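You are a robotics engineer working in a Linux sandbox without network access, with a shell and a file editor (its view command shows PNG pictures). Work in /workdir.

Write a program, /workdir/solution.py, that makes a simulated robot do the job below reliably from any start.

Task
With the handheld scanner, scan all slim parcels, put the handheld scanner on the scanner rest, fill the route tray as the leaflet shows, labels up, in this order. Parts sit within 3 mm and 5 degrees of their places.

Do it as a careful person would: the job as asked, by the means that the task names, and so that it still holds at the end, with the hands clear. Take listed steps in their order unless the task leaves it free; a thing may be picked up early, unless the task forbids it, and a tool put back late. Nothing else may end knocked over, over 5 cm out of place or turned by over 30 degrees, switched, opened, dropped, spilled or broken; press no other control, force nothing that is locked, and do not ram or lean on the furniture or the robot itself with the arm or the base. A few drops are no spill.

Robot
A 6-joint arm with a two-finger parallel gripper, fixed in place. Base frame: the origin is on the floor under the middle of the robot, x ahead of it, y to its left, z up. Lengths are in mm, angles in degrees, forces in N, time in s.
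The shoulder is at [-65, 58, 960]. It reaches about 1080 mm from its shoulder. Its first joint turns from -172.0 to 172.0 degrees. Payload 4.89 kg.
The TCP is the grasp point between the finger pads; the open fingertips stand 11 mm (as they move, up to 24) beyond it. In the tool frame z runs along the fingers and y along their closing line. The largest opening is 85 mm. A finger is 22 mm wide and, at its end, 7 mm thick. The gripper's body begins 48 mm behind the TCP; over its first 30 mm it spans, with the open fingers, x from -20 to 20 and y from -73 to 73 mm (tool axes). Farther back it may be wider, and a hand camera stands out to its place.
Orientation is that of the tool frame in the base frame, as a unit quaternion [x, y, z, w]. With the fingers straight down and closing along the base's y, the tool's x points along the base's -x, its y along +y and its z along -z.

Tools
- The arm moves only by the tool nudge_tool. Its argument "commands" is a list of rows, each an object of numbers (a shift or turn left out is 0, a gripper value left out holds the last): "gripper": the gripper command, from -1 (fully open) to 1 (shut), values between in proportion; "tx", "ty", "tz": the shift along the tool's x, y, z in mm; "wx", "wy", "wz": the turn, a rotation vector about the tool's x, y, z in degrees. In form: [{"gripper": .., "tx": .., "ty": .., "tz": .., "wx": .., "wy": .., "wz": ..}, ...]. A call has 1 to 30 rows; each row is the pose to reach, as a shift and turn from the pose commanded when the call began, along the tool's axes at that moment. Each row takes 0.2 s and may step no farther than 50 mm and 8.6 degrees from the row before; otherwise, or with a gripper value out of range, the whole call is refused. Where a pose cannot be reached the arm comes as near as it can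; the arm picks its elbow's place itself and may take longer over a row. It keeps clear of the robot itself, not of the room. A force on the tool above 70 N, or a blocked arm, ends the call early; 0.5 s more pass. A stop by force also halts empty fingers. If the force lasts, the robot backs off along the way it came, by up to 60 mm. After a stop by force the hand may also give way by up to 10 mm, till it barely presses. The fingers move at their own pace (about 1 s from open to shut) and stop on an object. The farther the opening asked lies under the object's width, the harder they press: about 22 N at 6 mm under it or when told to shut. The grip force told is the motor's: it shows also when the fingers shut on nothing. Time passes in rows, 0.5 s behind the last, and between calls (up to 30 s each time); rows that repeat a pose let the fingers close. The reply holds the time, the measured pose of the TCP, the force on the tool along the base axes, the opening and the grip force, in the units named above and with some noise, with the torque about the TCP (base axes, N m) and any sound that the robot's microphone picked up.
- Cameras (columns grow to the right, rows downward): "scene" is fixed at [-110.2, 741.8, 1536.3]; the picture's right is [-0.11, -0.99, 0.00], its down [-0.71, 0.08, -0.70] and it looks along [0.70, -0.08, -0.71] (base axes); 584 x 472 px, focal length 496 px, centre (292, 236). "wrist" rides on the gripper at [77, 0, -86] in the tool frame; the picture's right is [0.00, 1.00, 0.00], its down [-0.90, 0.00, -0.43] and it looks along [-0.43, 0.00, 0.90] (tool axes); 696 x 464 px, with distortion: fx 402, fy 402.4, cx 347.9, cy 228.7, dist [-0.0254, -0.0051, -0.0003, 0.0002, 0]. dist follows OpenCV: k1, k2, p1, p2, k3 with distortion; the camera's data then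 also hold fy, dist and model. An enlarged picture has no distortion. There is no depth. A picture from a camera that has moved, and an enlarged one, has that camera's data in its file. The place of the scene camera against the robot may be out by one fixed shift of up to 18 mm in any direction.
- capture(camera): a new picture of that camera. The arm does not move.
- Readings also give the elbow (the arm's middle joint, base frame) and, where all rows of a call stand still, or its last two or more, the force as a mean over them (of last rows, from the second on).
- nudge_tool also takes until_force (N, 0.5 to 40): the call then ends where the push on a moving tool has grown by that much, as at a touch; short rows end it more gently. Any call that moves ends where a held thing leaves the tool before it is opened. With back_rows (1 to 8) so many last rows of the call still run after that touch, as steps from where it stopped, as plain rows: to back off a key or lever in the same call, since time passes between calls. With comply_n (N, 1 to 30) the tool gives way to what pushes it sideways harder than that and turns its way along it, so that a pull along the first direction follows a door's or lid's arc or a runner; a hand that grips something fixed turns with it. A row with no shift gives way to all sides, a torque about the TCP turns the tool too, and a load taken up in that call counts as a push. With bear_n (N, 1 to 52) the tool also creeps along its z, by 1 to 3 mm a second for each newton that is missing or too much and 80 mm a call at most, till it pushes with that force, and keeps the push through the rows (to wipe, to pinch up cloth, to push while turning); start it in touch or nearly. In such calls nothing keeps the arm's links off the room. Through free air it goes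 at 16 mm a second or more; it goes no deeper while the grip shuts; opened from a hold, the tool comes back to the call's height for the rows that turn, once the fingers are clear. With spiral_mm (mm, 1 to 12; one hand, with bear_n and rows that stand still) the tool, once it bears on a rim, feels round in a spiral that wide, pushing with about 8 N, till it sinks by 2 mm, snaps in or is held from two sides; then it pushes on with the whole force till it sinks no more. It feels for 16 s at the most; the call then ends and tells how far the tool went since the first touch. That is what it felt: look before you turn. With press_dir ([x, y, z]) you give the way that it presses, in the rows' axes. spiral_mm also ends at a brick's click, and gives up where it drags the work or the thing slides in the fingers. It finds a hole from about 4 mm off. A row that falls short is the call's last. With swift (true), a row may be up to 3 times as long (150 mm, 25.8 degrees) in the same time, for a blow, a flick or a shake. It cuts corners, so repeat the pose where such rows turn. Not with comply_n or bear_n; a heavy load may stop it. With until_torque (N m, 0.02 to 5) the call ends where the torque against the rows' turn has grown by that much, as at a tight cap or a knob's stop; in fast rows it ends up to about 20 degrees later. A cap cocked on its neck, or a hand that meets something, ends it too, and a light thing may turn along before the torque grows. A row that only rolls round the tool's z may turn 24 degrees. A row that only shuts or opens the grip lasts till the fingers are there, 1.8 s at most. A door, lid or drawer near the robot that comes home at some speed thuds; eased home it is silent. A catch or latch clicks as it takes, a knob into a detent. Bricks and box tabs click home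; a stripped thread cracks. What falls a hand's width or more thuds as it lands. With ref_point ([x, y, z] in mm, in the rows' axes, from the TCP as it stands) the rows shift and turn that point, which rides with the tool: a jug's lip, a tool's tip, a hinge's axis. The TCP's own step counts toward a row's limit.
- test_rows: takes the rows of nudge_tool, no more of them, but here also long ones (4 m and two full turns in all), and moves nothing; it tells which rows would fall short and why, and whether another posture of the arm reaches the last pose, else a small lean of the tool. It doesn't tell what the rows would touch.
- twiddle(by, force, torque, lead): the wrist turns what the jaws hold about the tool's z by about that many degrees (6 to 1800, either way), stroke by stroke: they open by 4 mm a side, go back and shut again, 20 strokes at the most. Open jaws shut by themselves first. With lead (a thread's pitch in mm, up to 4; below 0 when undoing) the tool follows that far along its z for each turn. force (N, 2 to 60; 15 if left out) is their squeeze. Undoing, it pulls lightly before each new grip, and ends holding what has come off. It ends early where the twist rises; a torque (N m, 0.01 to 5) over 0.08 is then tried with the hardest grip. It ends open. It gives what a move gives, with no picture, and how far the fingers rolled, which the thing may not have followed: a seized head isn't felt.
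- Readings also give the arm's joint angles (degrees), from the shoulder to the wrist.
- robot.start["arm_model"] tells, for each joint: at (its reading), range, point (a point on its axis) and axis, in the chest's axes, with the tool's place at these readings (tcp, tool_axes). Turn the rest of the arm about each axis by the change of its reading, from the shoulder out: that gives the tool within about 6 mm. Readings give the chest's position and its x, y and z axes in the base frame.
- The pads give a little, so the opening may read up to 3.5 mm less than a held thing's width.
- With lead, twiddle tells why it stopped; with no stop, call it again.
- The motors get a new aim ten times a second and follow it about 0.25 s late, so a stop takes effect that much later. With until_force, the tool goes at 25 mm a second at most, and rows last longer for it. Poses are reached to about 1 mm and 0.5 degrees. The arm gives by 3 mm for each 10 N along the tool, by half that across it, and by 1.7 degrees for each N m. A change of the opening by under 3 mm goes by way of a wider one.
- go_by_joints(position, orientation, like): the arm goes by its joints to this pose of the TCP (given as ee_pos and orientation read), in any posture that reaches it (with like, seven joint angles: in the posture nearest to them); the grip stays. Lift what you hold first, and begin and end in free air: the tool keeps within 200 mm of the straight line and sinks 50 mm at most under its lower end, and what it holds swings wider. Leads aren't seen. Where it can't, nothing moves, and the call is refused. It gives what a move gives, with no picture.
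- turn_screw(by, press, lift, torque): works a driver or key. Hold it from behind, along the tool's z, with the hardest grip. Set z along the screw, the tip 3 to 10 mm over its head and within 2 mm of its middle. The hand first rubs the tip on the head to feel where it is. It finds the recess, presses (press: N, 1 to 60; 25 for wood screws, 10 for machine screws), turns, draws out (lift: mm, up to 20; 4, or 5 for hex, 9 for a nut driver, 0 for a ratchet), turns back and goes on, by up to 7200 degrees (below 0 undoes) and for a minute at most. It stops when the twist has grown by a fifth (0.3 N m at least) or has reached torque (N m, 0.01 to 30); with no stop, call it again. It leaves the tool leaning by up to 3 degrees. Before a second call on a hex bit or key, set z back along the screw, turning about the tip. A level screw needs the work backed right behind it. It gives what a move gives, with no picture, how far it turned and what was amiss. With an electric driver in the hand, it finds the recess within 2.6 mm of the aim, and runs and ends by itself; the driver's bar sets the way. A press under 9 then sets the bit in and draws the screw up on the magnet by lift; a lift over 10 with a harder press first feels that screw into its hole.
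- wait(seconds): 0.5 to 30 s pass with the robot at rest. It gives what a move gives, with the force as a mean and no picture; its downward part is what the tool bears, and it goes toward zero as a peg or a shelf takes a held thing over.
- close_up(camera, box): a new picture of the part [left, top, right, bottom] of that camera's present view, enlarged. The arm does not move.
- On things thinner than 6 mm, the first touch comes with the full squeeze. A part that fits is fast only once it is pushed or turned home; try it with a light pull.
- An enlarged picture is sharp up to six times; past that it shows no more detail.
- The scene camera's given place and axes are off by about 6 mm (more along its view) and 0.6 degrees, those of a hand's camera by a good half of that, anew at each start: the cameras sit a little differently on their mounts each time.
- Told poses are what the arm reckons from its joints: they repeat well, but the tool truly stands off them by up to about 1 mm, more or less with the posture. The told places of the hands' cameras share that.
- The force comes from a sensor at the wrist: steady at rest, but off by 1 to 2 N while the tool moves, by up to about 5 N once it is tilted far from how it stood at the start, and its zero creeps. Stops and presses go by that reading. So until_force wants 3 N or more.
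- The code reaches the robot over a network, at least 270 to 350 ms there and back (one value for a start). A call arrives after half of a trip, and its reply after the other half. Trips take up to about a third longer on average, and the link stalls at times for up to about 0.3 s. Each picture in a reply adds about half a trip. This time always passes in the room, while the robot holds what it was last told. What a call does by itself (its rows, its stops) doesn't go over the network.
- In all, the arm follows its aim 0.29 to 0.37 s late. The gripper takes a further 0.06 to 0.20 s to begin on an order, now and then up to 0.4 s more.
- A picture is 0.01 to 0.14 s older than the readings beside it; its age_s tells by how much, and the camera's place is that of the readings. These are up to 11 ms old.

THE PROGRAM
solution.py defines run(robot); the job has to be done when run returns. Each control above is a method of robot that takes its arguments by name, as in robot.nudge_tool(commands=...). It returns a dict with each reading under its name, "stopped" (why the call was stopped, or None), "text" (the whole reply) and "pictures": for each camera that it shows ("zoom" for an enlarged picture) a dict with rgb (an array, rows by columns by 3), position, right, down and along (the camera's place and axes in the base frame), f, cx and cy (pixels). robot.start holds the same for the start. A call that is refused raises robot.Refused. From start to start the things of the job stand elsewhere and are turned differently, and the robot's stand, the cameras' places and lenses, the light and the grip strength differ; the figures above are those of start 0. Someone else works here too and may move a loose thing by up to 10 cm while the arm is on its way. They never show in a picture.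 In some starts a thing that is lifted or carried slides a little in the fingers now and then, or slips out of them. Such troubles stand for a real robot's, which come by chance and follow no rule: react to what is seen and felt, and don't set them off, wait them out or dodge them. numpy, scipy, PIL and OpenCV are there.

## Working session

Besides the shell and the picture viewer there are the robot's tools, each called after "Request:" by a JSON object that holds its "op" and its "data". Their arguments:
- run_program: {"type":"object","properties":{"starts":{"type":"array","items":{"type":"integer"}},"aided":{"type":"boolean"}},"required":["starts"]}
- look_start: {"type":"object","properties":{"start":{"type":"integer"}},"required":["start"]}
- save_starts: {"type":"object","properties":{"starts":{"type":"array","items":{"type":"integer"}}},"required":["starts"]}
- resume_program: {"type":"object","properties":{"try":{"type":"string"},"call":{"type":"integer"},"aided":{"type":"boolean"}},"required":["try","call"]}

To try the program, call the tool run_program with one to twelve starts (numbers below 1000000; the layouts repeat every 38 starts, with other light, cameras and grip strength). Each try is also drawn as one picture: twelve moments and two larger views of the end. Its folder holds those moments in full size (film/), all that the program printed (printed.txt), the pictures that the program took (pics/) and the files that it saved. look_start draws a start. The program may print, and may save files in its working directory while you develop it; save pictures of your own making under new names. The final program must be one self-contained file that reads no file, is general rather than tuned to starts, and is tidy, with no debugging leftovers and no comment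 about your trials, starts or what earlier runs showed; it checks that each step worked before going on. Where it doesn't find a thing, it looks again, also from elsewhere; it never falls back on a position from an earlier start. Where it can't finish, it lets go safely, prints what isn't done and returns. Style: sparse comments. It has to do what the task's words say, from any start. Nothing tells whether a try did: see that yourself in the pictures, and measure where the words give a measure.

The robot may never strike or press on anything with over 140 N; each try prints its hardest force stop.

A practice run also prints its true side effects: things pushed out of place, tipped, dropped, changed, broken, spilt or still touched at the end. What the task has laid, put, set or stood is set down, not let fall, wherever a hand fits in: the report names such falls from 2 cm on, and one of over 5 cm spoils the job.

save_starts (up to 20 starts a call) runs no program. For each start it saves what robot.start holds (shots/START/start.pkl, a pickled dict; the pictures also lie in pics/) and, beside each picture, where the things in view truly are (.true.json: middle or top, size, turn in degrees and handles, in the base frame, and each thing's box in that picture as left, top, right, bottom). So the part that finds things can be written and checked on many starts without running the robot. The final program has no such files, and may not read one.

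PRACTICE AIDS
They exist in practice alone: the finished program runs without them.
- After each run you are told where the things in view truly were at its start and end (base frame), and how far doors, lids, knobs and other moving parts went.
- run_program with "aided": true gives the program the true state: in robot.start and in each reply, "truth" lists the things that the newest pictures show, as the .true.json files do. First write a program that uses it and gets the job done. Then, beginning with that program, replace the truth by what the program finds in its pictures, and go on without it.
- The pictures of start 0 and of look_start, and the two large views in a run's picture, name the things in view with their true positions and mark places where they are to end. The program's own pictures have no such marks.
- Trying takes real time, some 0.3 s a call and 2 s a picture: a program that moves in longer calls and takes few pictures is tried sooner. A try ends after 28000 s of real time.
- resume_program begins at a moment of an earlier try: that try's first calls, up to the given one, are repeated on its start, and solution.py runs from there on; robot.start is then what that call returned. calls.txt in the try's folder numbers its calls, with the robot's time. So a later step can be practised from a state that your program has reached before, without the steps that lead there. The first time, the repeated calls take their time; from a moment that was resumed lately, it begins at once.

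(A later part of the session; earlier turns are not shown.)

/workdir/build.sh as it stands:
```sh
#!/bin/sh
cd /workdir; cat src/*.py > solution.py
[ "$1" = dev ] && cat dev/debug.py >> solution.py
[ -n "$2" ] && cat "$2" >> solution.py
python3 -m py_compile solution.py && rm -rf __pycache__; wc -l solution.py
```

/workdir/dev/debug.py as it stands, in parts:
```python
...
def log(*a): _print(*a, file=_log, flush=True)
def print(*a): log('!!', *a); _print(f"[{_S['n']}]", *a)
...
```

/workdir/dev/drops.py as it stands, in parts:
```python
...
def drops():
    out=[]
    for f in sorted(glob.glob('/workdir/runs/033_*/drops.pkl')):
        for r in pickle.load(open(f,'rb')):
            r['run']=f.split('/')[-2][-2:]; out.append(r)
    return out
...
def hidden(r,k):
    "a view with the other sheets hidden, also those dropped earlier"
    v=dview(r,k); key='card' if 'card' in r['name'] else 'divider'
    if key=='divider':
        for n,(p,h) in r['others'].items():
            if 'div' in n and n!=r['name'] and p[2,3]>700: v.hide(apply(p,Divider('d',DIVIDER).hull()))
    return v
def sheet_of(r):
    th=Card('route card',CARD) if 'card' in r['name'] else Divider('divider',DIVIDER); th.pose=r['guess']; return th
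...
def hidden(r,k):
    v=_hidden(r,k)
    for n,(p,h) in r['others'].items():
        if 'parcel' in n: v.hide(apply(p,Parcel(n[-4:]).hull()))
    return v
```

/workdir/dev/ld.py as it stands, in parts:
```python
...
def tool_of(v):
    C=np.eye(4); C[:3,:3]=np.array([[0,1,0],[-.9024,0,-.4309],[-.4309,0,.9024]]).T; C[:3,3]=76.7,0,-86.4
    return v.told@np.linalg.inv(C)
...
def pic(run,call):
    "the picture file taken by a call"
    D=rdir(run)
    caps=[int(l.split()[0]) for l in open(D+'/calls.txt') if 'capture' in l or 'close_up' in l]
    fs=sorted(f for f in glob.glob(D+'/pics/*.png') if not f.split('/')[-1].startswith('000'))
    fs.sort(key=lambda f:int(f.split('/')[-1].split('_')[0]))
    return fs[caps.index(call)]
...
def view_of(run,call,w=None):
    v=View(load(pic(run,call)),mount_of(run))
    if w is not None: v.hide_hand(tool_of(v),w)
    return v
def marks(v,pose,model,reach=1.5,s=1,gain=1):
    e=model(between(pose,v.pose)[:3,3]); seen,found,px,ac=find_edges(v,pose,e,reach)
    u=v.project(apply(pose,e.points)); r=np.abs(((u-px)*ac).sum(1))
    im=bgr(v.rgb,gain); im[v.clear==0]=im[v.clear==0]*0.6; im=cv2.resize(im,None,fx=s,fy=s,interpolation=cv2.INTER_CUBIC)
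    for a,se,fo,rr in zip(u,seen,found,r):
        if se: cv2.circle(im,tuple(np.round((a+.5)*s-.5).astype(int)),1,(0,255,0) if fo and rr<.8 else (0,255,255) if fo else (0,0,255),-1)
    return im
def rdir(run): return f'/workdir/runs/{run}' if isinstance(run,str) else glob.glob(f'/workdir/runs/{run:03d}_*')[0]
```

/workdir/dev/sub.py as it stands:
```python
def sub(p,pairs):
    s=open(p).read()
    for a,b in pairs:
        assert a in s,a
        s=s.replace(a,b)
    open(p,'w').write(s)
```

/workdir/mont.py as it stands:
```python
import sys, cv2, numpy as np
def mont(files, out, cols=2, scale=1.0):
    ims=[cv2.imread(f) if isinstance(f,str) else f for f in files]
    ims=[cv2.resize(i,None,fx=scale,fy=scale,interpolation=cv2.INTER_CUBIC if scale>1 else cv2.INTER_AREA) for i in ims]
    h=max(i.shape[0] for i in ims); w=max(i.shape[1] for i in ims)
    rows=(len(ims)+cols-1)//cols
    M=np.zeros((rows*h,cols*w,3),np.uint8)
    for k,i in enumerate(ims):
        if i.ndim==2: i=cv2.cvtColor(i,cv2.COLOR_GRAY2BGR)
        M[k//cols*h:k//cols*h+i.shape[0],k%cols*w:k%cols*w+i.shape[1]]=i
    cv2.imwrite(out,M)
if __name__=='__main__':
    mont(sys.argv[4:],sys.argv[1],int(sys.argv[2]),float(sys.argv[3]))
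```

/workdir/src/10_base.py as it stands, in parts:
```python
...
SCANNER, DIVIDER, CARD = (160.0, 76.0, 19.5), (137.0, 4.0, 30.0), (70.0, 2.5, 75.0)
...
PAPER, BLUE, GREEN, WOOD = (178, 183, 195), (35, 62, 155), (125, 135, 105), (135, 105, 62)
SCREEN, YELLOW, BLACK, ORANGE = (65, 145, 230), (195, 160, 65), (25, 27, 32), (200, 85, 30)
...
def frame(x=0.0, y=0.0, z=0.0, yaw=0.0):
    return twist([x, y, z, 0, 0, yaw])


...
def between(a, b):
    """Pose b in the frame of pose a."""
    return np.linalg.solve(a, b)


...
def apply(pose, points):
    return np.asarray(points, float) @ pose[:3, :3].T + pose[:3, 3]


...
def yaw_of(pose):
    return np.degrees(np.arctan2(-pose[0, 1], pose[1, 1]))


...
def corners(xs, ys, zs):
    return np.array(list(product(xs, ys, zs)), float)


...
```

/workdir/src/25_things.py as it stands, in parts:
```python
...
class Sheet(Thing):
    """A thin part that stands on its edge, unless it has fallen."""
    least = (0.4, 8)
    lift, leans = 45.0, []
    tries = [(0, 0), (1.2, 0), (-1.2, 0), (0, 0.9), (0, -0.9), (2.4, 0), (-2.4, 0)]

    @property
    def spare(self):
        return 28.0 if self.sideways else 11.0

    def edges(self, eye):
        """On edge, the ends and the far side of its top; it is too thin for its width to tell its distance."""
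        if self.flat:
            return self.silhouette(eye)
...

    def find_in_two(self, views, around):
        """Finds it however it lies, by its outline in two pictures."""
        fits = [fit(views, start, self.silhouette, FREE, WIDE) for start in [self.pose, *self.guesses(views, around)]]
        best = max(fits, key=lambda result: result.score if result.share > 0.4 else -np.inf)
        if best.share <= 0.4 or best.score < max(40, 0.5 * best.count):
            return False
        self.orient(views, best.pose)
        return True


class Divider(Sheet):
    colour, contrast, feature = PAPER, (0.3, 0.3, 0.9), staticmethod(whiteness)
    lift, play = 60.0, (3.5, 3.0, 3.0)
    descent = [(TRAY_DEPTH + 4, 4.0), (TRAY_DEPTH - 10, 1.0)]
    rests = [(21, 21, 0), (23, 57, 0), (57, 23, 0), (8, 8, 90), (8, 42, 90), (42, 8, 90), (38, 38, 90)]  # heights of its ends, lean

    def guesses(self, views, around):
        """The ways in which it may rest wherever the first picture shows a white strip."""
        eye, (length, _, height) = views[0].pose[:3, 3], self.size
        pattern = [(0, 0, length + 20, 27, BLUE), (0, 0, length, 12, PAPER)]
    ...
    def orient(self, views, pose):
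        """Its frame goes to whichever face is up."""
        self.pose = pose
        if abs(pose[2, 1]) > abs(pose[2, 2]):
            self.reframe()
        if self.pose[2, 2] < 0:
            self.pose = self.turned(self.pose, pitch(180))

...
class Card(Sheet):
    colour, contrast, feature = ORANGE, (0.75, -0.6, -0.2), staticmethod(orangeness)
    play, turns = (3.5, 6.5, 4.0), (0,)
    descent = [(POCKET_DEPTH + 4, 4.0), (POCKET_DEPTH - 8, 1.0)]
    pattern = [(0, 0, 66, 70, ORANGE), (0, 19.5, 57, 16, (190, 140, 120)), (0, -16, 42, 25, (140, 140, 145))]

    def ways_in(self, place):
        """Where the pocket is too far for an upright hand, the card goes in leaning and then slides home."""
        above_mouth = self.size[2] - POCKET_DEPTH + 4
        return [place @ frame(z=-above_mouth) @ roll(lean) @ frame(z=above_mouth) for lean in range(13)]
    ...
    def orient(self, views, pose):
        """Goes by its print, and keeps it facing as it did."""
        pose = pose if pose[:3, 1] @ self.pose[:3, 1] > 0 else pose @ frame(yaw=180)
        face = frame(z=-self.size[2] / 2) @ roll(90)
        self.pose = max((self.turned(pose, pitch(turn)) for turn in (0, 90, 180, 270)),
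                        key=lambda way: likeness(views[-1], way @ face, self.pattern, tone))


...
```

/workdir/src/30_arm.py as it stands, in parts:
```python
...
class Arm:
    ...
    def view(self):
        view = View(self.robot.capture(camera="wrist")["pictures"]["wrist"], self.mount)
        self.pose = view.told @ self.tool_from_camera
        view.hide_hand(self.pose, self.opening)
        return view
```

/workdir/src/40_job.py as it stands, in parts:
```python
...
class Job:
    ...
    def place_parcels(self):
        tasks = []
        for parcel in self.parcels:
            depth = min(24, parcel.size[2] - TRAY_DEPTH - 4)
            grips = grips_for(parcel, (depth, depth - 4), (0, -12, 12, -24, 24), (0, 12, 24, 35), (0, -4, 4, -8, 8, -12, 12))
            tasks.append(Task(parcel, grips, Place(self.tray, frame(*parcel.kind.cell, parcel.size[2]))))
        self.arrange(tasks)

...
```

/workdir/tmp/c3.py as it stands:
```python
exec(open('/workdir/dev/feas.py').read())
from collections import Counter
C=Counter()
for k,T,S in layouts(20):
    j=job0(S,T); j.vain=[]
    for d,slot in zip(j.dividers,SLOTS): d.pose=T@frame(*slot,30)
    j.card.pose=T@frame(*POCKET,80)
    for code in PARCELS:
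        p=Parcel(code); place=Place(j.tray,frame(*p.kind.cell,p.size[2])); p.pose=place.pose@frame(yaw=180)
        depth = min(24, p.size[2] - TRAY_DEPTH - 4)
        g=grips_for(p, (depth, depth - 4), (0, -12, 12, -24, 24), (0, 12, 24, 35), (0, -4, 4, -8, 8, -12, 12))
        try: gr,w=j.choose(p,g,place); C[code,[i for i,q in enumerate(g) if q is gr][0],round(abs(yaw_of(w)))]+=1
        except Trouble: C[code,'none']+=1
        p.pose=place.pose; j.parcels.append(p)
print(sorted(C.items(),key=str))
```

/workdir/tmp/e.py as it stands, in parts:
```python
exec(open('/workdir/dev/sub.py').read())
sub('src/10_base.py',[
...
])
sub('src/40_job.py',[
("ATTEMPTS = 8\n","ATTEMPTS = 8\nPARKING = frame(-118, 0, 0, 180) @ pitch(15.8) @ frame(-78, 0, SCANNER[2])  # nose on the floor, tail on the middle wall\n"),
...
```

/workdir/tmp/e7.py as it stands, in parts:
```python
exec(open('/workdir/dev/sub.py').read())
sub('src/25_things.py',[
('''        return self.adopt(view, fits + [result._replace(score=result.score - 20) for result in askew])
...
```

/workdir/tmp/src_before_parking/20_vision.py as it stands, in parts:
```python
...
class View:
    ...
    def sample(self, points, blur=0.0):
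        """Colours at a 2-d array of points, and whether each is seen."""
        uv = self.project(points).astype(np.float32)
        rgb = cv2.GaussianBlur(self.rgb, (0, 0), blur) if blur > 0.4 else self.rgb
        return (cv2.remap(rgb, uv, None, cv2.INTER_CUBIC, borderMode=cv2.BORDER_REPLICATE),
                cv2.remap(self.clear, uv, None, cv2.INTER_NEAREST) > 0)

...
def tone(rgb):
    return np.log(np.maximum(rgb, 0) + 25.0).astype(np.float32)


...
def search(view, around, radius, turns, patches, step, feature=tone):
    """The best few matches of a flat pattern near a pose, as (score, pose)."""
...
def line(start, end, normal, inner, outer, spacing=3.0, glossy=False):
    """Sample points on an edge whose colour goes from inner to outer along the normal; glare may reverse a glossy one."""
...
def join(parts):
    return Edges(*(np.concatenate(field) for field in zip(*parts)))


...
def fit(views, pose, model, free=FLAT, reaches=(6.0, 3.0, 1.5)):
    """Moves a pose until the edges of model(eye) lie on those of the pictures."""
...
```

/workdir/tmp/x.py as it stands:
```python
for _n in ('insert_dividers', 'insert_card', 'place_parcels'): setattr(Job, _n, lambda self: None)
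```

```bash
cd /workdir && grep calibrate runs/043_start92/log.txt; grep "M-18" runs/043_start91/log.txt | cut -c1-150 | sed -n 3,22p; cat > tmp/a.py <<'EOF'
exec(open('/workdir/dev/ld.py').read())
print(open(rdir('043_start76')+'/calls.txt').read().split('\n')[328:336])
ims=[]
d=Divider('d',DIVIDER)
for c in (332,334):
    v=view_of('043_start76',c,85); ims.append(marks(v,frame(657.39,607.89,783,-139),d.silhouette))
ims+= [cv2.imread(pic('043_start92',335)),cv2.imread(pic('043_start92',442))]
cv2.imwrite('tmp/m.png',np.vstack([np.hstack(ims[:2]),np.hstack(ims[2:])]))
EOF
python3 tmp/a.py | cut -c1-400
```

```text
  [13 t=33] calibrate_camera: [ 2.8  -0.82 -5.85  0.11  0.14 -0.22] tray [555.16 439.05 756.   -48.87]
  [430 t=868] choose: parcel M-18 grip [-0.   -1.45 -1.3 ] z [ 0.    0.07 -1.  ] x -1.0 place [ 72.   0.  56.   0.   0. 180.]
    [433] track parcel M-18 ok d=[ 0.95  2.81 -3.34  0.   -0.    0.05] share=1.00 n=128 at [585.75 750.3  810.71 -46.75]
    [438] track parcel M-18 ok d=[-0.    0.14  0.    0.   -0.   -0.05] share=1.00 n=111 at [585.86 750.4  810.71 -46.8 ]
    [441] track parcel M-18 ok d=[ 0.33 -0.96 -0.81 -0.    0.14 -0.09] share=0.98 n=94 at [585.08 749.28 881.3  -46.63]
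    [445] track parcel M-18 ok d=[-0.01 -0.01  0.01 -0.    0.02  0.  ] share=1.00 n=95 at [743.63 453.8  884.38 131.36]
    [451] track parcel M-18 ok d=[-0.26  0.67  0.88  0.    0.    0.18] share=1.00 n=128 at [743.66 453.24 812.88 131.39]
  [451 t=913] sits: parcel M-18 False [   0.26   -0.67    0.88   -0.     -0.   -179.82]
  [451 t=913] choose: parcel M-18 grip [-0.   -1.45 -1.3 ] z [ 0.    0.07 -1.  ] x -1.0 place [ 72.   0.  56.   0.   0. 180.]
    [453] track parcel M-18 ok d=[ 0.01  0.03  0.02  0.    0.   -0.01] share=1.00 n=128 at [743.66 453.24 812.91 131.39]
  [453 t=915] sits: parcel M-18 False [   0.25   -0.7     0.91   -0.     -0.   -179.83]
  [453 t=915] sits: parcel M-18 True [-0.25  0.7   0.91  0.    0.    0.17]
    [480] track parcel M-18 ok d=[ 0.29  0.41  0.    0.    0.   -0.11] share=1.00 n=128 at [742.56 453.45 812.91 131.28]
  [480 t=973] sits: parcel M-18 False [  -0.04   -1.12    0.91   -0.     -0.   -179.94]
    [484] track parcel M-18 ok d=[-0.12 -1.66  6.4   0.   -0.    0.15] share=1.00 n=128 at [741.91 452.34 816.4  -48.64]
  [484 t=981] choose: parcel M-18 grip [-0.   -1.45  2.7 ] z [ 0.    0.07 -1.  ] x -1.0 place [ 72.   0.  56.   0.   0. 180.]
    [487] track parcel M-18 ok d=[-0.1  -1.4  -3.14  0.    0.   -0.14] share=1.00 n=128 at [743.68 453.45 813.26 131.36]
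  [487 t=990] sits: parcel M-18 False [   0.23   -0.96    1.26   -0.     -0.   -179.99]
  [487 t=990] sits: parcel M-18 True [-0.23  0.96  1.26  0.    0.    0.01]
    [489] track parcel M-18 ok d=[0.37 0.36 0.   0.   0.   0.07] share=1.00 n=128 at [742.63 453.33 813.26 131.31]
  [489 t=996] sits: parcel M-18 False [  -0.14   -1.32    1.26   -0.     -0.   -179.92]
['329 662.1 s nudge_tool', '330 664.5 s nudge_tool', '331 669.5 s nudge_tool', '332 669.8 s capture', '333 672.8 s nudge_tool', '334 673.1 s capture', '335 679.6 s nudge_tool', '336 681.6 s nudge_tool']
```

View /workdir/tmp/m.png

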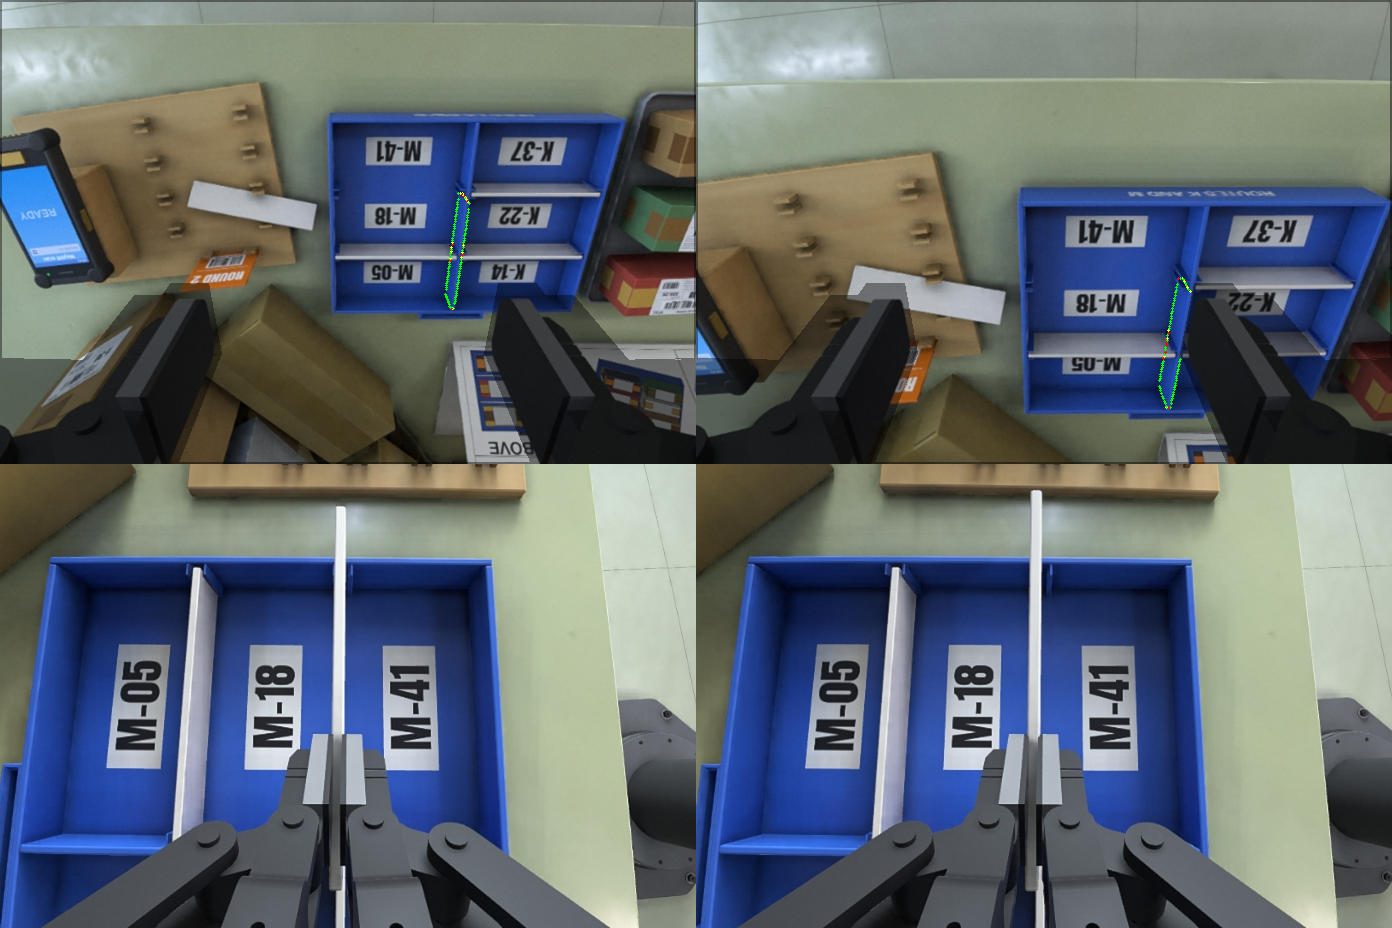

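```bash
cd /workdir && cat > solution.py <<'EOF'
import numpy as np
def run(robot):
    r=robot.start; print(r['ee_pos'],r['orientation'])
    c=robot.capture(camera='wrist'); t=c.get('truth') or r.get('truth')
    for x in t:
        if 'divider' in x['name'] or 'route tray' in x['name']: print({k:v for k,v in x.items() if k!='box'})
    c=robot.capture(camera='scene')
    for x in c.get('truth') or []:
        if 'divider' in x['name'] or 'route tray' in x['name']: print({k:v for k,v in x.items() if k!='box'})
EOF
cat tmp/b2.py; cat dev/drops.py
```

```text
exec(open('/workdir/dev/drops.py').read())
K=[int(a) for a in sys.argv[1]]
for i,r in enumerate(R):
    if sys.argv[2] not in r['name']: continue
    t=r['truth']; V=[hidden(r,k) for k in K]; T=r['tray']; x,y=between(T,r['guess'])[:2,3]; t0=time.time()
    th=sheet_of(r); ok=th.find_in_two(V,T@frame(x,min(y,35),30))
    fs=sorted(th.fits,key=lambda f:-f.score*(f.share>0) if f.share>0 else 1e9)
    mid=lambda p: apply(p,[0,0,-th.size[2]/2])
    good=[f for f in fs if np.linalg.norm(mid(f.pose)-t['centre'])<3]
    d=lambda f: f"sh {f.share:.2f} n {f.count} sc {f.score} e {np.round(mid(f.pose)-t['centre'],1)} tilt {np.degrees(np.arccos(abs(f.pose[2,2]))):.0f}"
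    print(' '.join(f"{i} t{int(t['tilt'])} {ok} {len(good)}/{len(fs)} {d(fs[0])} {'| good '+d(good[0]) if good and good[0] is not fs[0] else ''} {time.time()-t0:.0f}s up {between(T,th.pose)[:3,2].round(1)} y {between(T,th.pose)[:3,1].round(1)}".split()))
exec(open('/workdir/dev/ld.py').read())
def drops():
    out=[]
    for f in sorted(glob.glob('/workdir/runs/033_*/drops.pkl')):
        for r in pickle.load(open(f,'rb')):
            r['run']=f.split('/')[-2][-2:]; out.append(r)
    return out
def dview(r,k):
    v=View(r['views'][k][0],r['mount']); v.hide_hand(tool_of(v),85); return v
def truth_of(r,k=-1):
    "the true record of the dropped thing: the one that the others do not account for"
    key='card' if 'card' in r['name'] else 'divider'
    T=[t for t in r['views'][k][1] if key in t['name']]
    if key=='card': return T[0] if T else None
    old=[t for q in R if q['run']==r['run'] and q is not r and R.index(q)<R.index(r) and 'div' in q['name'] for t in [q.get('truth')] if t]
    known=[apply(p,[0,0,-15]) for n,(p,h) in r['others'].items() if 'div' in n and n!=r['name'] and p[2,3]>700]+[np.array(t['centre']) for t in old]
    T=[t for t in T if all(np.linalg.norm(np.array(t['centre'])-k)>4 for k in known)] or T
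    return min(T,key=lambda t:np.linalg.norm(np.array(t['centre'][:2])-r['guess'][:2,3]))
class L(list):
    def index(s,x): return [i for i,y in enumerate(s) if y is x][0]
R=L(drops())
for r in R: r['truth']=truth_of(r)
def hidden(r,k):
    "a view with the other sheets hidden, also those dropped earlier"
    v=dview(r,k); key='card' if 'card' in r['name'] else 'divider'
    if key=='divider':
        for n,(p,h) in r['others'].items():
            if 'div' in n and n!=r['name'] and p[2,3]>700: v.hide(apply(p,Divider('d',DIVIDER).hull()))
    return v
def sheet_of(r):
    th=Card('route card',CARD) if 'card' in r['name'] else Divider('divider',DIVIDER); th.pose=r['guess']; return th
_hidden=hidden
def hidden(r,k):
    v=_hidden(r,k)
    for n,(p,h) in r['others'].items():
        if 'parcel' in n: v.hide(apply(p,Parcel(n[-4:]).hull()))
    return v
```

Request:
{"op": "resume_program", "data": {"try": "043_start92", "call": 338, "aided": true}}

```text
start 92: the program ran to its end; ended at 699 s after 2 calls; force stops 0; side effects: route divider is still touched; picture: runs/044_start92/film.png
truly, at the start (base frame, mm): handheld scanner middle [792.0, 72.0, 820.0], turned -49.0 degrees; scanner rest top [792.0, 72.0, 810.0], turned -49.0 degrees; slim parcel middle [315.0, 566.0, 783.0], turned -46.0 degrees; slim parcel middle [344.0, 794.0, 780.0], turned -51.0 degrees; slim parcel middle [380.0, 623.0, 785.0], turned 129.0 degrees; slim parcel middle [233.0, 682.0, 781.0], turned 138.0 degrees; slim parcel middle [444.0, 680.0, 782.0], turned -47.0 degrees; slim parcel middle [279.0, 737.0, 784.0], turned 134.0 degrees; white divider middle [645.0, 143.0, 774.0], turned -49.0 degrees; white divider middle [675.0, 170.0, 774.0], turned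 -49.0 degrees; white divider middle [705.0, 196.0, 774.0], turned -49.0 degrees; white divider middle [735.0, 223.0, 774.0], turned -49.0 degrees; orange route card middle [765.0, 249.0, 796.0], turned -49.0 degrees; grey inbound tray middle [330.0, 680.0, 756.0], turned -49.0 degrees
truly, at the end (base frame, mm): handheld scanner middle [792.0, 74.0, 820.0], turned -48.0 degrees; scanner rest top [792.0, 72.0, 810.0], turned -49.0 degrees; slim parcel middle [315.0, 566.0, 783.0], turned -46.0 degrees; slim parcel middle [380.0, 623.0, 785.0], turned 129.0 degrees; slim parcel middle [233.0, 682.0, 781.0], turned 138.0 degrees; slim parcel middle [444.0, 680.0, 782.0], turned -47.0 degrees; slim parcel middle [279.0, 737.0, 784.0], turned 134.0 degrees; white divider middle [478.0, 468.0, 771.0], turned -49.0 degrees; white divider middle [630.0, 409.0, 771.0], turned -49.0 degrees; white divider middle [574.0, 360.0, 796.0], turned -49.0 degrees; orange route card middle [766.0, 249.0, 796.0], turned -49.0 degrees; blue route tray middle [559.0, 441.0, 768.0], turned -49.0 degrees; long parcel middle [844.0, 444.0, 787.0], turned -7.0 degrees; wooden parts stand middle [745.0, 151.0, 780.0], turned -49.0 degrees; grey inbound tray middle [330.0, 680.0, 756.0], turned -49.0 degrees; front scan key middle [748.0, 34.0, 829.0], slid to -0.0 (shut 0.0, open 1.0)
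truly, parts that move: front scan key slides from 0 (shut) to 1 (open) mm: -0 at the start, -0 to -0 on the way, -0 at the end
[548.1, 391.1, 824.9] [0.868, -0.395, 0.273, 0.124]
{'name': 'white divider', 'centre': [535.0, 517.0, 771.0], 'size': [137.0, 4.0, 30.0], 'yaw': -49.0, 'tilt': 0, 'foot_top_z': [756.0, 786.0]}
{'name': 'white divider', 'centre': [478.0, 468.0, 771.0], 'size': [137.0, 4.0, 30.0], 'yaw': -49.0, 'tilt': 0, 'foot_top_z': [756.0, 786.0]}
{'name': 'white divider', 'centre': [630.0, 409.0, 771.0], 'size': [137.0, 4.0, 30.0], 'yaw': -49.0, 'tilt': 0, 'foot_top_z': [756.0, 786.0]}
{'name': 'white divider', 'centre': [574.0, 360.0, 795.0], 'size': [137.0, 4.0, 30.0], 'yaw': -49.0, 'tilt': 4, 'foot_top_z': [775.0, 816.0]}
{'name': 'blue route tray', 'centre': [559.0, 441.0, 768.0], 'size': [292.0, 242.0, 36.0], 'yaw': -49.0, 'tilt': 0, 'foot_top_z': [750.0, 786.0]}
{'name': 'white divider', 'centre': [478.0, 468.0, 771.0], 'size': [137.0, 4.0, 30.0], 'yaw': -49.0, 'tilt': 0, 'foot_top_z': [756.0, 786.0]}
{'name': 'white divider', 'centre': [630.0, 409.0, 771.0], 'size': [137.0, 4.0, 30.0], 'yaw': -49.0, 'tilt': 0, 'foot_top_z': [756.0, 786.0]}
{'name': 'white divider', 'centre': [574.0, 360.0, 795.0], 'size': [137.0, 4.0, 30.0], 'yaw': -49.0, 'tilt': 4, 'foot_top_z': [775.0, 816.0]}
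{'name': 'blue route tray', 'centre': [559.0, 441.0, 768.0], 'size': [292.0, 242.0, 36.0], 'yaw': -49.0, 'tilt': 0, 'foot_top_z': [750.0, 786.0]}
```

```bash
cd /workdir && cat > tmp/a.py <<'EOF'
exec(open('/workdir/dev/ld.py').read())
import re
for run in sorted(glob.glob('runs/04[23]_*')):
    run=run.split('/')[1]; L=open(rdir(run)+'/log.txt').read().split('\n'); out=[]; i=0
    for i,l in enumerate(L):
        m=re.match(r'\s*\[(\d+)\] track (divider \d) ok d=\[\s*-?0\.\s+(\S+)\s+-?0\.\s.* at \[(.*)\]',l)
        if m and 'shut' in L[i-1]:
            call=int(m[1]); v=view_of(run,call,4); tool=tool_of(v); p=frame(*[float(x) for x in m[4].split()])
            d=Divider('d',DIVIDER); h=between(tool,p); h[1,3]=0; 
            yaw=yaw_of(tool); p0=tool@h
            # each side alone
            ys=[]
            for side in (-1,1):
                e=line((-66,2*side,0),(66,2*side,0),(0,side,0),d.contrast,(0,0,0))
                f=fit([v],p0,lambda eye:e,[1],(2,1.5)); ys.append(between(tool,f.pose)[1,3])
            n=0
            for k in L[i+1:]:
                if 'feel step 1.0' in k: n+=1
                if 'feel step 2.0' in k or '!!' in k: break
            out.append(f'{m[2][-1]}:{between(tool,p)[1,3]:+.1f}({ys[0]:+.1f},{ys[1]:+.1f})x{n}')
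    print(run[-2:],' '.join(out))
EOF
python3 tmp/a.py
```

```text
47 1:-0.5(+0.0,-0.5)x1 2:-0.4(-0.1,-0.4)x1 3:-0.4(-0.1,-0.4)x1 4:+0.2(+0.2,+0.3)x1
48 1:-0.2(-0.2,-0.4)x1 2:-0.1(-0.1,-0.3)x1 3:-0.2(-0.2,-0.4)x1 4:+0.3(+0.3,+0.3)x1
49 1:+0.1(+0.2,-0.2)x1 2:+0.1(+0.1,-0.1)x0 2:+0.2(+0.2,-0.2)x1 3:+0.2(+0.2,+0.0)x1 4:+0.2(+0.3,+0.2)x1
50 1:-0.2(-0.2,-0.6)x1 2:-0.2(-0.2,-0.5)x1 3:-0.2(-0.2,-0.5)x1 4:+0.2(+0.3,+0.2)x1
51 1:-0.5(-0.2,-0.5)x1 2:-0.5(-0.1,-0.5)x1 3:-0.4(-0.1,-0.4)x1 4:+0.1(+0.1,+0.2)x2
52 1:-0.2(-0.2,-0.6)x1 2:-0.2(-0.2,-0.4)x1 3:-0.2(-0.2,-0.5)x1 4:+0.2(+0.2,+0.2)x1
53 1:-0.8(-1.1,-0.8)x1 2:-0.8(-1.1,-0.8)x1 3:-0.7(-0.9,-0.7)x1 4:-0.2(-0.3,-0.1)x1
57 1:-0.3(-0.3,+0.3)x1 2:-0.3(-0.3,+0.4)x1 3:-0.3(-0.3,+0.3)x1 4:+0.1(+0.5,+0.1)x1
76 1:-0.7(-0.3,-0.7)x1 2:-0.6(-0.3,-0.6)x1 3:-0.6(-0.3,-0.6)x5 4:-0.2(-0.2,-0.0)x0
77 1:+0.0(+0.0,-0.1)x1 2:-0.0(-0.0,-0.4)x1 3:+0.0(-0.0,-0.3)x1 4:+0.3(+0.2,+0.3)x2
78 1:-0.1(-0.1,-0.3)x1 2:-0.0(+0.0,-0.3)x1 3:-0.0(-0.0,-0.3)x1 4:+0.1(+0.1,+0.1)x1
79 1:+0.2(+0.2,-0.2)x2 2:+0.2(+0.2,-0.2)x1 3:+0.3(+0.2,-0.2)x1 4:+0.7(+0.6,+0.7)x5
80 1:-0.2(-0.2,-0.6)x1 2:-0.2(-0.2,-0.6)x1 3:-0.2(-0.2,-0.6)x1 4:+0.1(+0.5,+0.1)x1
82 1:-0.5(-0.1,-0.5)x1 2:-0.5(-0.2,-0.5)x1 3:-0.5(-0.2,-0.5)x1 4:+0.0(+0.0,-0.1)x1
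83 1:-0.4(-0.1,-0.4)x1 2:-0.4(-0.2,-0.4)x1 3:-0.4(-0.1,-0.4)x1 4:+0.1(+0.1,+0.0)x1
86 1:+0.1(+0.1,-0.2)x1 2:+0.1(+0.0,-0.2)x1 3:+0.1(+0.1,-0.1)x1 4:+0.4(+0.2,+0.4)x1
91 1:-0.1(-0.1,-0.4)x1 2:-0.1(-0.1,-0.4)x1 3:-0.1(-0.1,-0.4)x1 4:+0.2(+0.2,+0.2)x1
92 1:-0.3(-0.3,-0.7)x1 2:-0.2(-0.2,-0.6)x1 3:-0.2(-0.2,-0.6)x1 4:+0.1(+0.1,+0.1)x7 4:+0.1(+0.1,+0.1)x7 4:+0.1(+0.2,+0.1)x5
93 1:-0.3(+0.1,-0.3)x1 2:-0.2(+0.1,-0.2)x1 3:-0.2(+0.1,-0.2)x1 4:+0.2(+0.2,+0.2)x1
94 1:+0.0(+0.1,-0.5)x1 2:+0.0(+0.1,-0.5)x1 3:+0.0(+0.0,-0.4)x1 4:+0.3(+0.2,+0.3)x1
```

```bash
cd /workdir && cat > tmp/a.py <<'EOF'
import re,glob,numpy as np
from collections import defaultdict
D=defaultdict(list); W=defaultdict(list)
for f in sorted(glob.glob('runs/04[23]_*/log.txt')):
    seen=defaultdict(int); L=open(f).read().split('\n')
    for i,l in enumerate(L):
        m=re.search(r'sits: (.*?) True \[(.*?)\]',l)
        if m and m[1]!='scanner':
            v=np.array(m[2].split(),float); seen[m[1]]+=1
            D[m[1],min(seen[m[1]],2)].append([v[0],v[1],v[2],(v[5]+90)%180-90])
        m=re.search(r'choose: (divider \d) .* place \[(.*)\]',l)
        if m: W[m[1]].append(round(abs(float(m[2].split()[-1]))))
np.set_printoptions(precision=2,suppress=True)
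for k in sorted(D): a=np.array(D[k]); print(k,len(a),a.mean(0),a.std(0))
print({k:set(v) for k,v in W.items()})
EOF
python3 tmp/a.py
```

```text
('divider 1', 1) 20 [ 0.1  -0.09 -0.65 -0.  ] [0.43 0.27 0.2  0.19]
('divider 1', 2) 19 [ 0.36  0.03 -0.64  0.03] [0.47 0.36 0.21 0.21]
('divider 2', 1) 20 [-0.02 -0.07 -0.66  0.04] [0.44 0.31 0.19 0.15]
('divider 2', 2) 19 [ 0.27  0.04 -0.65  0.05] [0.44 0.36 0.19 0.18]
('divider 3', 1) 20 [ 0.02 -0.14 -0.57 -0.05] [0.37 0.33 0.18 0.15]
('divider 3', 2) 19 [ 0.09  0.   -0.57  0.02] [0.38 0.43 0.19 0.18]
('divider 4', 1) 19 [ 0.37 -0.13 -0.61  0.02] [0.62 0.34 0.23 0.13]
('divider 4', 2) 19 [-0.04 -0.04 -0.61  0.02] [0.5  0.34 0.23 0.18]
('parcel K-14', 1) 19 [-0.35  0.26  0.53  0.02] [0.27 0.53 0.19 0.19]
('parcel K-14', 2) 21 [-0.04  0.36  0.53 -0.18] [0.32 0.68 0.19 0.21]
('parcel K-22', 1) 19 [-0.16  0.04  0.7  -0.08] [0.43 0.53 0.24 0.13]
('parcel K-22', 2) 21 [-0.06 -0.44  0.69 -0.03] [0.42 0.66 0.24 0.17]
('parcel K-37', 1) 19 [-0.07  0.08  0.52  0.03] [0.35 0.37 0.24 0.21]
('parcel K-37', 2) 21 [ 0.13  0.1   0.51 -0.03] [0.45 0.35 0.23 0.26]
('parcel M-05', 1) 19 [-0.4   0.1   0.64  0.04] [0.29 0.33 0.26 0.21]
('parcel M-05', 2) 21 [-0.8   0.21  0.63  0.31] [0.64 0.49 0.26 0.24]
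('parcel M-18', 1) 19 [-0.29  0.04  0.91  0.05] [0.2  0.42 0.41 0.18]
('parcel M-18', 2) 21 [-0.37 -0.21  0.92  0.03] [0.43 0.61 0.41 0.21]
('parcel M-41', 1) 19 [-0.25  0.15  0.88 -0.04] [0.19 0.45 0.32 0.18]
('parcel M-41', 2) 21 [-0.2   0.07  0.88 -0.04] [0.44 0.43 0.31 0.21]
('route card', 1) 19 [-0.13 -1.5   0.75 -0.01] [0.6  2.84 0.6  0.14]
{'divider 1': {0}, 'divider 2': {0}, 'divider 3': {0}, 'divider 4': {0}}
```

```bash
cd /workdir && python3 - <<'EOF'
exec(open('dev/sub.py').read())
sub('src/25_things.py',[('''    tries = [(0, 0), (1.2, 0), (-1.2, 0), (0, 0.9), (0, -0.9), (2.4, 0), (-2.4, 0)]
''','''    tries = [*product((0, 1.2, -1.2), (0, -0.9, 0.9)), (2.4, 0), (-2.4, 0)]
'''),
('''        best = max(fits, key=lambda result: result.score if result.share > 0.4 else -np.inf)
        if best.share <= 0.4 or best.score < max(40, 0.5 * best.count):
            return False
        self.orient(views, best.pose)
        return True
''','''        for pose, share, count, score in sorted(fits, key=lambda result: -result.score):
            if share > 0.4 and score >= max(40, 0.5 * count) and self.off_colour(views, pose) < 0.2:
                self.orient(views, pose)
                return True
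        return False
'''),
('''    def find_in_two(self, views, around):
''','''    def off_colour(self, views, pose):
        """How far the hue that the pictures show along its middle is from its own."""
        middle = apply(pose, corners(np.linspace(-0.4, 0.4, 15) * self.size[0], (0,), (-self.size[2] / 2,)))[None]
        rgb = np.concatenate([colours[seen] for colours, seen in (view.sample(middle) for view in views)])
        return np.percentile((tone(rgb) - tone(self.colour)).std(-1), 30) if len(rgb) else np.inf

    def find_in_two(self, views, around):
''')])
sub('src/40_job.py',[("(depth, depth - 4)","(depth, depth - 3, depth - 6)")])
EOF
sed -i 's/(depth, depth - 4)/(depth, depth - 3, depth - 6)/' tmp/c3.py; ./build.sh >/dev/null; python3 tmp/c3.py; cat > tmp/b3.py <<'EOF'
exec(open('/workdir/dev/drops.py').read())
_o=Sheet.off_colour; rec=[]
def o(s,v,p): r=_o(s,v,p); rec.append(r); return r
Sheet.off_colour=o
out=[]
for i,r in enumerate(R):
    t=r['truth']; V=[hidden(r,k) for k in (0,1)]; T=r['tray']; x,y=between(T,r['guess'])[:2,3]; rec.clear()
    th=sheet_of(r); ok=th.find_in_two(V,T@frame(x,min(y,35),30))
    out.append(f"{i}{r['name'][0]}:{'ok' if ok else 'NO'} e{np.linalg.norm(apply(th.pose,[0,0,-th.size[2]/2])-t['centre']):.0f} c{[round(float(c),2) for c in rec[:3]]}")
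print('; '.join(out))
V=[view_of('043_start76',c,85) for c in (332,334)]; d=Divider('d',DIVIDER)
print(d.off_colour(V,frame(657.39,607.89,783,-139)))
EOF
timeout 560 python3 tmp/b3.py
```

```text
[(('K-14', 0, 0), 38), (('K-14', 10, 180), 1), (('K-22', 4, 0), 39), (('K-37', 0, 0), 39), (('M-05', 0, 0), 38), (('M-05', 166, 180), 1), (('M-18', 4, 0), 39), (('M-41', 0, 0), 39)]
0d:ok e1 c[0.02]; 1d:ok e1 c[0.03]; 2d:ok e72 c[0.03]; 3r:ok e1 c[0.2]; 4d:ok e1 c[0.05]; 5d:ok e2 c[0.04]; 6r:NO e99 c[0.21, 0.21, 0.21]; 7d:ok e1 c[0.08]; 8d:ok e1 c[0.05]; 9r:ok e1 c[0.08]; 10d:ok e2 c[0.01]; 11d:ok e64 c[0.01]; 12d:ok e2 c[0.04]; 13d:ok e115 c[0.03]; 14r:ok e1 c[0.1]; 15d:ok e1 c[0.03]; 16d:ok e1 c[0.02]; 17d:ok e146 c[0.02]; 18d:ok e1 c[0.01]; 19r:ok e3 c[0.1]; 20d:ok e1 c[0.02]; 21d:ok e1 c[0.01]; 22r:ok e11 c[0.17]; 23d:ok e2 c[0.07]; 24d:ok e1 c[0.06]; 25d:ok e2 c[0.07]; 26d:ok e219 c[0.05]; 27r:ok e4 c[0.18]; 28d:ok e1 c[0.01]; 29d:ok e59 c[0.01]; 30r:NO e96 c[0.33, 0.33, 0.33]; 31d:ok e2 c[0.01]; 32d:ok e2 c[0.02]; 33r:NO e167 c[]; 34d:ok e1 c[0.04]; 35d:ok e1 c[0.01]; 36d:ok e113 c[0.03]; 37r:ok e5 c[0.23, 0.23, 0.2]; 38d:ok e2 c[0.03]; 39d:ok e3 c[0.04]; 40r:ok e2 c[0.11]
0.44549346
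```

```bash
cd /workdir && python3 - <<'EOF'
exec(open('dev/sub.py').read())
sub('src/25_things.py',[('''        """How far the hue that the pictures show along its middle is from its own."""
        middle = apply(pose, corners(np.linspace(-0.4, 0.4, 15) * self.size[0], (0,), (-self.size[2] / 2,)))[None]
        rgb = np.concatenate([colours[seen] for colours, seen in (view.sample(middle) for view in views)])
''','''        """How far the hue that the pictures show within its outline is from its own."""
        spread = np.linspace(-0.42, 0.42, 9)
        inside = apply(pose, corners(spread * self.size[0], (0,), (spread - 0.5) * self.size[2]))[None]
        rgb = np.concatenate([colours[seen] for colours, seen in (view.sample(inside) for view in views)])
'''),("self.off_colour(views, pose) < 0.2:","self.off_colour(views, pose) < 0.25:")])
EOF
./build.sh >/dev/null; sed -i "s/^    t=r\['truth'\]; V=/    if 'card' not in r['name'] and i%4: continue\n    t=r['truth']; V=/" tmp/b3.py; timeout 560 python3 tmp/b3.py
```

```text
0d:ok e1 c[0.02]; 3r:ok e1 c[0.19]; 4d:ok e1 c[0.05]; 6r:ok e1 c[0.2]; 8d:ok e1 c[0.05]; 9r:ok e1 c[0.15]; 12d:ok e2 c[0.04]; 14r:ok e1 c[0.12]; 16d:ok e1 c[0.02]; 19r:ok e3 c[0.16]; 20d:ok e1 c[0.01]; 22r:ok e11 c[0.16]; 24d:ok e1 c[0.06]; 27r:ok e4 c[0.2]; 28d:ok e1 c[0.01]; 30r:NO e96 c[0.27, 0.27, 0.27]; 32d:ok e2 c[0.02]; 33r:NO e167 c[]; 36d:ok e113 c[0.03]; 37r:ok e5 c[0.19]; 40r:ok e2 c[0.19]
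0.43759423
```

```bash
cd /workdir && python3 - <<'EOF'
exec(open('dev/sub.py').read())
sub('src/25_things.py',[("self.off_colour(views, pose) < 0.25:","self.off_colour(views, pose) < self.hue_spread:"),
("    colour, contrast, feature = PAPER, (0.3, 0.3, 0.9), staticmethod(whiteness)","    colour, hue_spread, contrast, feature = PAPER, 0.2, (0.3, 0.3, 0.9), staticmethod(whiteness)"),
("    colour, contrast, feature = ORANGE, (0.75, -0.6, -0.2), staticmethod(orangeness)","    colour, hue_spread, contrast, feature = ORANGE, 0.4, (0.75, -0.6, -0.2), staticmethod(orangeness)")])
EOF
cat dev/mkresume.py
```

```text
"mkresume.py RUN CALL 'python lines using j' -> tmp/x.py: a job whose state is read from that run's log"
import re,sys
run,call,body=sys.argv[1],int(sys.argv[2]),sys.argv[3]
poses={}
for l in open(f'/workdir/runs/{run}/log.txt'):
    m=re.search(r'\[(\d+)',l)
    if m and not l.startswith('!!') and int(m[1])>call: break
    m=re.search(r'calibrate_camera: \[(.*?)\] tray \[(.*?)\]',l)
    if m: mount=[float(x) for x in m[1].split()]; poses['route tray']=[float(x) for x in m[2].split()]
    m=re.search(r'track (.*?) ok .* at \[(.*?)\]',l)
    if m: poses[m[1]]=[float(x) for x in m[2].split()]
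open('/workdir/tmp/x.py','w').write(f'''
def run(robot):
    st = robot.wait(seconds=0.5); st['pictures'] = robot.capture(camera='wrist')['pictures']
    class R:
        start = st; Refused = robot.Refused
        def __getattr__(s, n): return getattr(robot, n)
    j = Job(R()); j.arm.mount = twist({mount}); P = {poses}
    j.tray.pose = frame(*P['route tray']); j.stand.shift_to(frame(*P['stand']))
    for t in j.others(None):
        if t.name in P: t.pose = frame(*P[t.name]); j.file(t)
    try:
        exec({body!r}, dict(globals(), j=j))
    except (Trouble, Failure) as e: print('Stopped', e)
    j.stand_clear()
''')
```

```bash
cd /workdir && python3 dev/mkresume.py 043_start76 329 'd=j.dividers[3]; j.stand.parts.pop(d,None); d.pose=frame(640,520,870,-48); j.arm.grip(85); j.locate(d); j.dividers,keep=j.dividers,None; j.put(d, grips_for(d, (15, 9), (0, -27, 27, -37, 37), (20, 35)), Place(j.tray, frame(*SLOTS[3], 30)))' && ./build.sh dev tmp/x.py
```

```text
1459 solution.py
```

Request:
{"op": "resume_program", "data": {"try": "043_start76", "call": 329, "aided": true}}

```text
start 76: the program ran to its end; ended at 883 s after 100 calls; force stops 0; side effects: none; picture: runs/045_start76/film.png
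truly, at the start (base frame, mm): handheld scanner middle [883.0, 237.0, 820.0], turned -42.0 degrees; scanner rest top [883.0, 237.0, 810.0], turned -42.0 degrees; slim parcel middle [386.0, 708.0, 783.0], turned -46.0 degrees; slim parcel middle [415.0, 936.0, 780.0], turned -51.0 degrees; slim parcel middle [450.0, 765.0, 785.0], turned 129.0 degrees; slim parcel middle [285.0, 822.0, 781.0], turned -52.0 degrees; slim parcel middle [515.0, 821.0, 782.0], turned -47.0 degrees; slim parcel middle [350.0, 879.0, 784.0], turned 134.0 degrees; white divider middle [729.0, 291.0, 774.0], turned -42.0 degrees; white divider middle [756.0, 320.0, 774.0], turned -42.0 degrees; white divider middle [783.0, 350.0, 774.0], turned -42.0 degrees; white divider middle [810.0, 380.0, 774.0], turned -42.0 degrees; orange route card middle [836.0, 410.0, 796.0], turned -42.0 degrees
truly, at the end (base frame, mm): handheld scanner middle [883.0, 238.0, 820.0], turned -42.0 degrees; scanner rest top [883.0, 237.0, 810.0], turned -42.0 degrees; slim parcel middle [415.0, 936.0, 780.0], turned -51.0 degrees; white divider middle [608.0, 658.0, 771.0], turned -49.0 degrees; white divider middle [551.0, 608.0, 771.0], turned -49.0 degrees; white divider middle [702.0, 550.0, 771.0], turned -49.0 degrees; white divider middle [764.0, 393.0, 770.0], turned -61.0 degrees; orange route card middle [836.0, 409.0, 796.0], turned -42.0 degrees; left scan key middle [863.0, 272.0, 820.0], slid to -0.0 (shut 0.0, open 1.0); front scan key middle [843.0, 194.0, 829.0], slid to -0.0 (shut 0.0, open 1.0); wooden parts stand middle [827.0, 310.0, 780.0], turned -42.0 degrees; right scan key middle [919.0, 222.0, 820.0], slid to -0.0 (shut 0.0, open 1.0); big parcel middle [1058.0, 438.0, 988.0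], turned -21.0 degrees; square parcel middle [1039.0, 440.0, 839.0], turned -15.0 degrees; long parcel middle [915.0, 585.0, 787.0], turned -7.0 degrees; blue route tray middle [630.0, 583.0, 768.0], turned -49.0 degrees
truly, parts that move: front scan key slides from 0 (shut) to 1 (open) mm: -0 at the start, -0 to -0 on the way, -0 at the end; right scan key slides from 0 (shut) to 1 (open) mm: -0 at the start, -0 to 1.3 on the way, -0 at the end; left scan key slides from 0 (shut) to 1 (open) mm: -0 at the start, -0 to -0 on the way, -0 at the end
[16] divider 4: it is not where it was seen
[28] divider 4: it is not where it was seen
[39] divider 4: it is not where it was seen
[49] divider 4: it is not where it was seen
[67] divider 4: it is not where it was seen
[77] divider 4: it is not where it was seen
[87] divider 4: it is not where it was seen
[97] divider 4: it is not where it was seen
[97] Stopped the divider 4 could not be put in its place
```

```bash
cd /workdir; ./lg 045_start76 0 42 | cut -c1-200
```

```text
 [5] two divider 4 True share=0.73 n=133 score=83 mid [770.66 396.05 755.56] yaw 114 up [-0.39 -0.3 0.87] flat True
 [5 t=675] choose: divider 4 grip [-40. 0. 21.25] z [ 0. 0. -1.] x -1.0 place [-60. -82. 19. 0. 0. 0.]
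 [8] feel step 5.0 left [ 0.37 0.02 -0.32] F=[ 0.8 -1.9 0.2] w=41.2
 [9] track stand ok d=[0. 0.18 0. 0. 0. 0.07] share=0.55 n=151 at [828.33 308.92 758. -41.9 ]
 [9] track divider 4 ok d=[-3.03 0.83 -2. 7.14 -3.81 3.44] share=0.58 n=72 at [770.74 393.11 756.49 114.41]
 [9 t=685] choose: divider 4 grip [-40. 0. 21.25] z [ 0. 0. -1.] x -1.0 place [-60. -82. 19. 0. 0. 0.]
 [11] track stand ok d=[ 0.09 -0.18 0. 0. 0. -0.04] share=0.62 n=156 at [828.28 308.73 758. -41.95]
 [11] track divider 4 ok d=[ 2.43 1.61 -4.76 11.76 -8.36 4.56] share=0.67 n=76 at [769.87 393.25 750.98 115.49]
 [11 t=688] choose: divider 4 grip [-63.12 0. 22.08] z [ 0.34 -0. -0.94] x 0.9 place [-60. -82. 19. 0. 0. 0.]
 [15] feel step 5.0 left [ 0.07 0.14 -0.53] F=[ 0.1 -0.6 1. ] w=41.2
 [16] track stand ok d=[-1.02 0.02 0. 0. 0. 0.12] share=0.63 n=116 at [827.53 309.42 758. -41.83]
!! divider 4: it is not where it was seen
 [19] track stand ok d=[0.32 0.62 0. 0. 0. 1.67] share=0.86 n=337 at [828.19 309.65 758. -42.07]
 [23] two divider 4 True share=0.50 n=142 score=102 mid [761.69 391.83 777.17] yaw 119 up [-0. 0.11 0.99] flat True
 [23 t=715] choose: divider 4 grip [-8.12 0. 22.08] z [ 0.34 -0. -0.94] x 0.9 place [-60. -82. 19. 0. 0. 0.]
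 [27] feel step 5.0 left [ 0.45 -0.07 0.02] F=[-1. 0. 1.3] w=41.2
 [28] track stand FAIL d=[-0.35 0.84 0. 0. 0. 0.2 ] share=0.32 n=109 at [828.49 310.51 758. -41.86]
!! divider 4: it is not where it was seen
 [31] track stand ok d=[ 0.11 -0.34 0. 0. 0. 1.62] share=0.95 n=395 at [828.03 309.33 758. -42.12]
 [35] two divider 4 True share=0.68 n=121 score=66 mid [759.51 391.84 782.23] yaw 116 up [-0.11 0.09 0.99] flat True
 [35 t=742] choose: divider 4 grip [-0. 0. 19.75] z [ 0. 0. -1.] x -1.0 place [-60. -82. 19. 0. 0. 0.]
 [38] feel step 5.0 left [ 0.26 0.11 -0.13] F=[-0.3 0.1 1. ] w=41.2
 [39] track stand ok d=[ 0.11 -0.12 0. 0. 0. 0.19] share=0.69 n=133 at [828.04 309.17 758. -41.93]
 [39] track divider 4 FAIL d=[-1.24 -2.12 7.63 -2.11 4.69 1.67] share=0.54 n=72 at [762.03 392.64 791.7 118.33]
!! divider 4: it is not where it was seen
 [41] track stand ok d=[-0.35 0.14 0. 0. 0. 1.68] share=0.93 n=390 at [827.88 309.51 758. -42.06]
```

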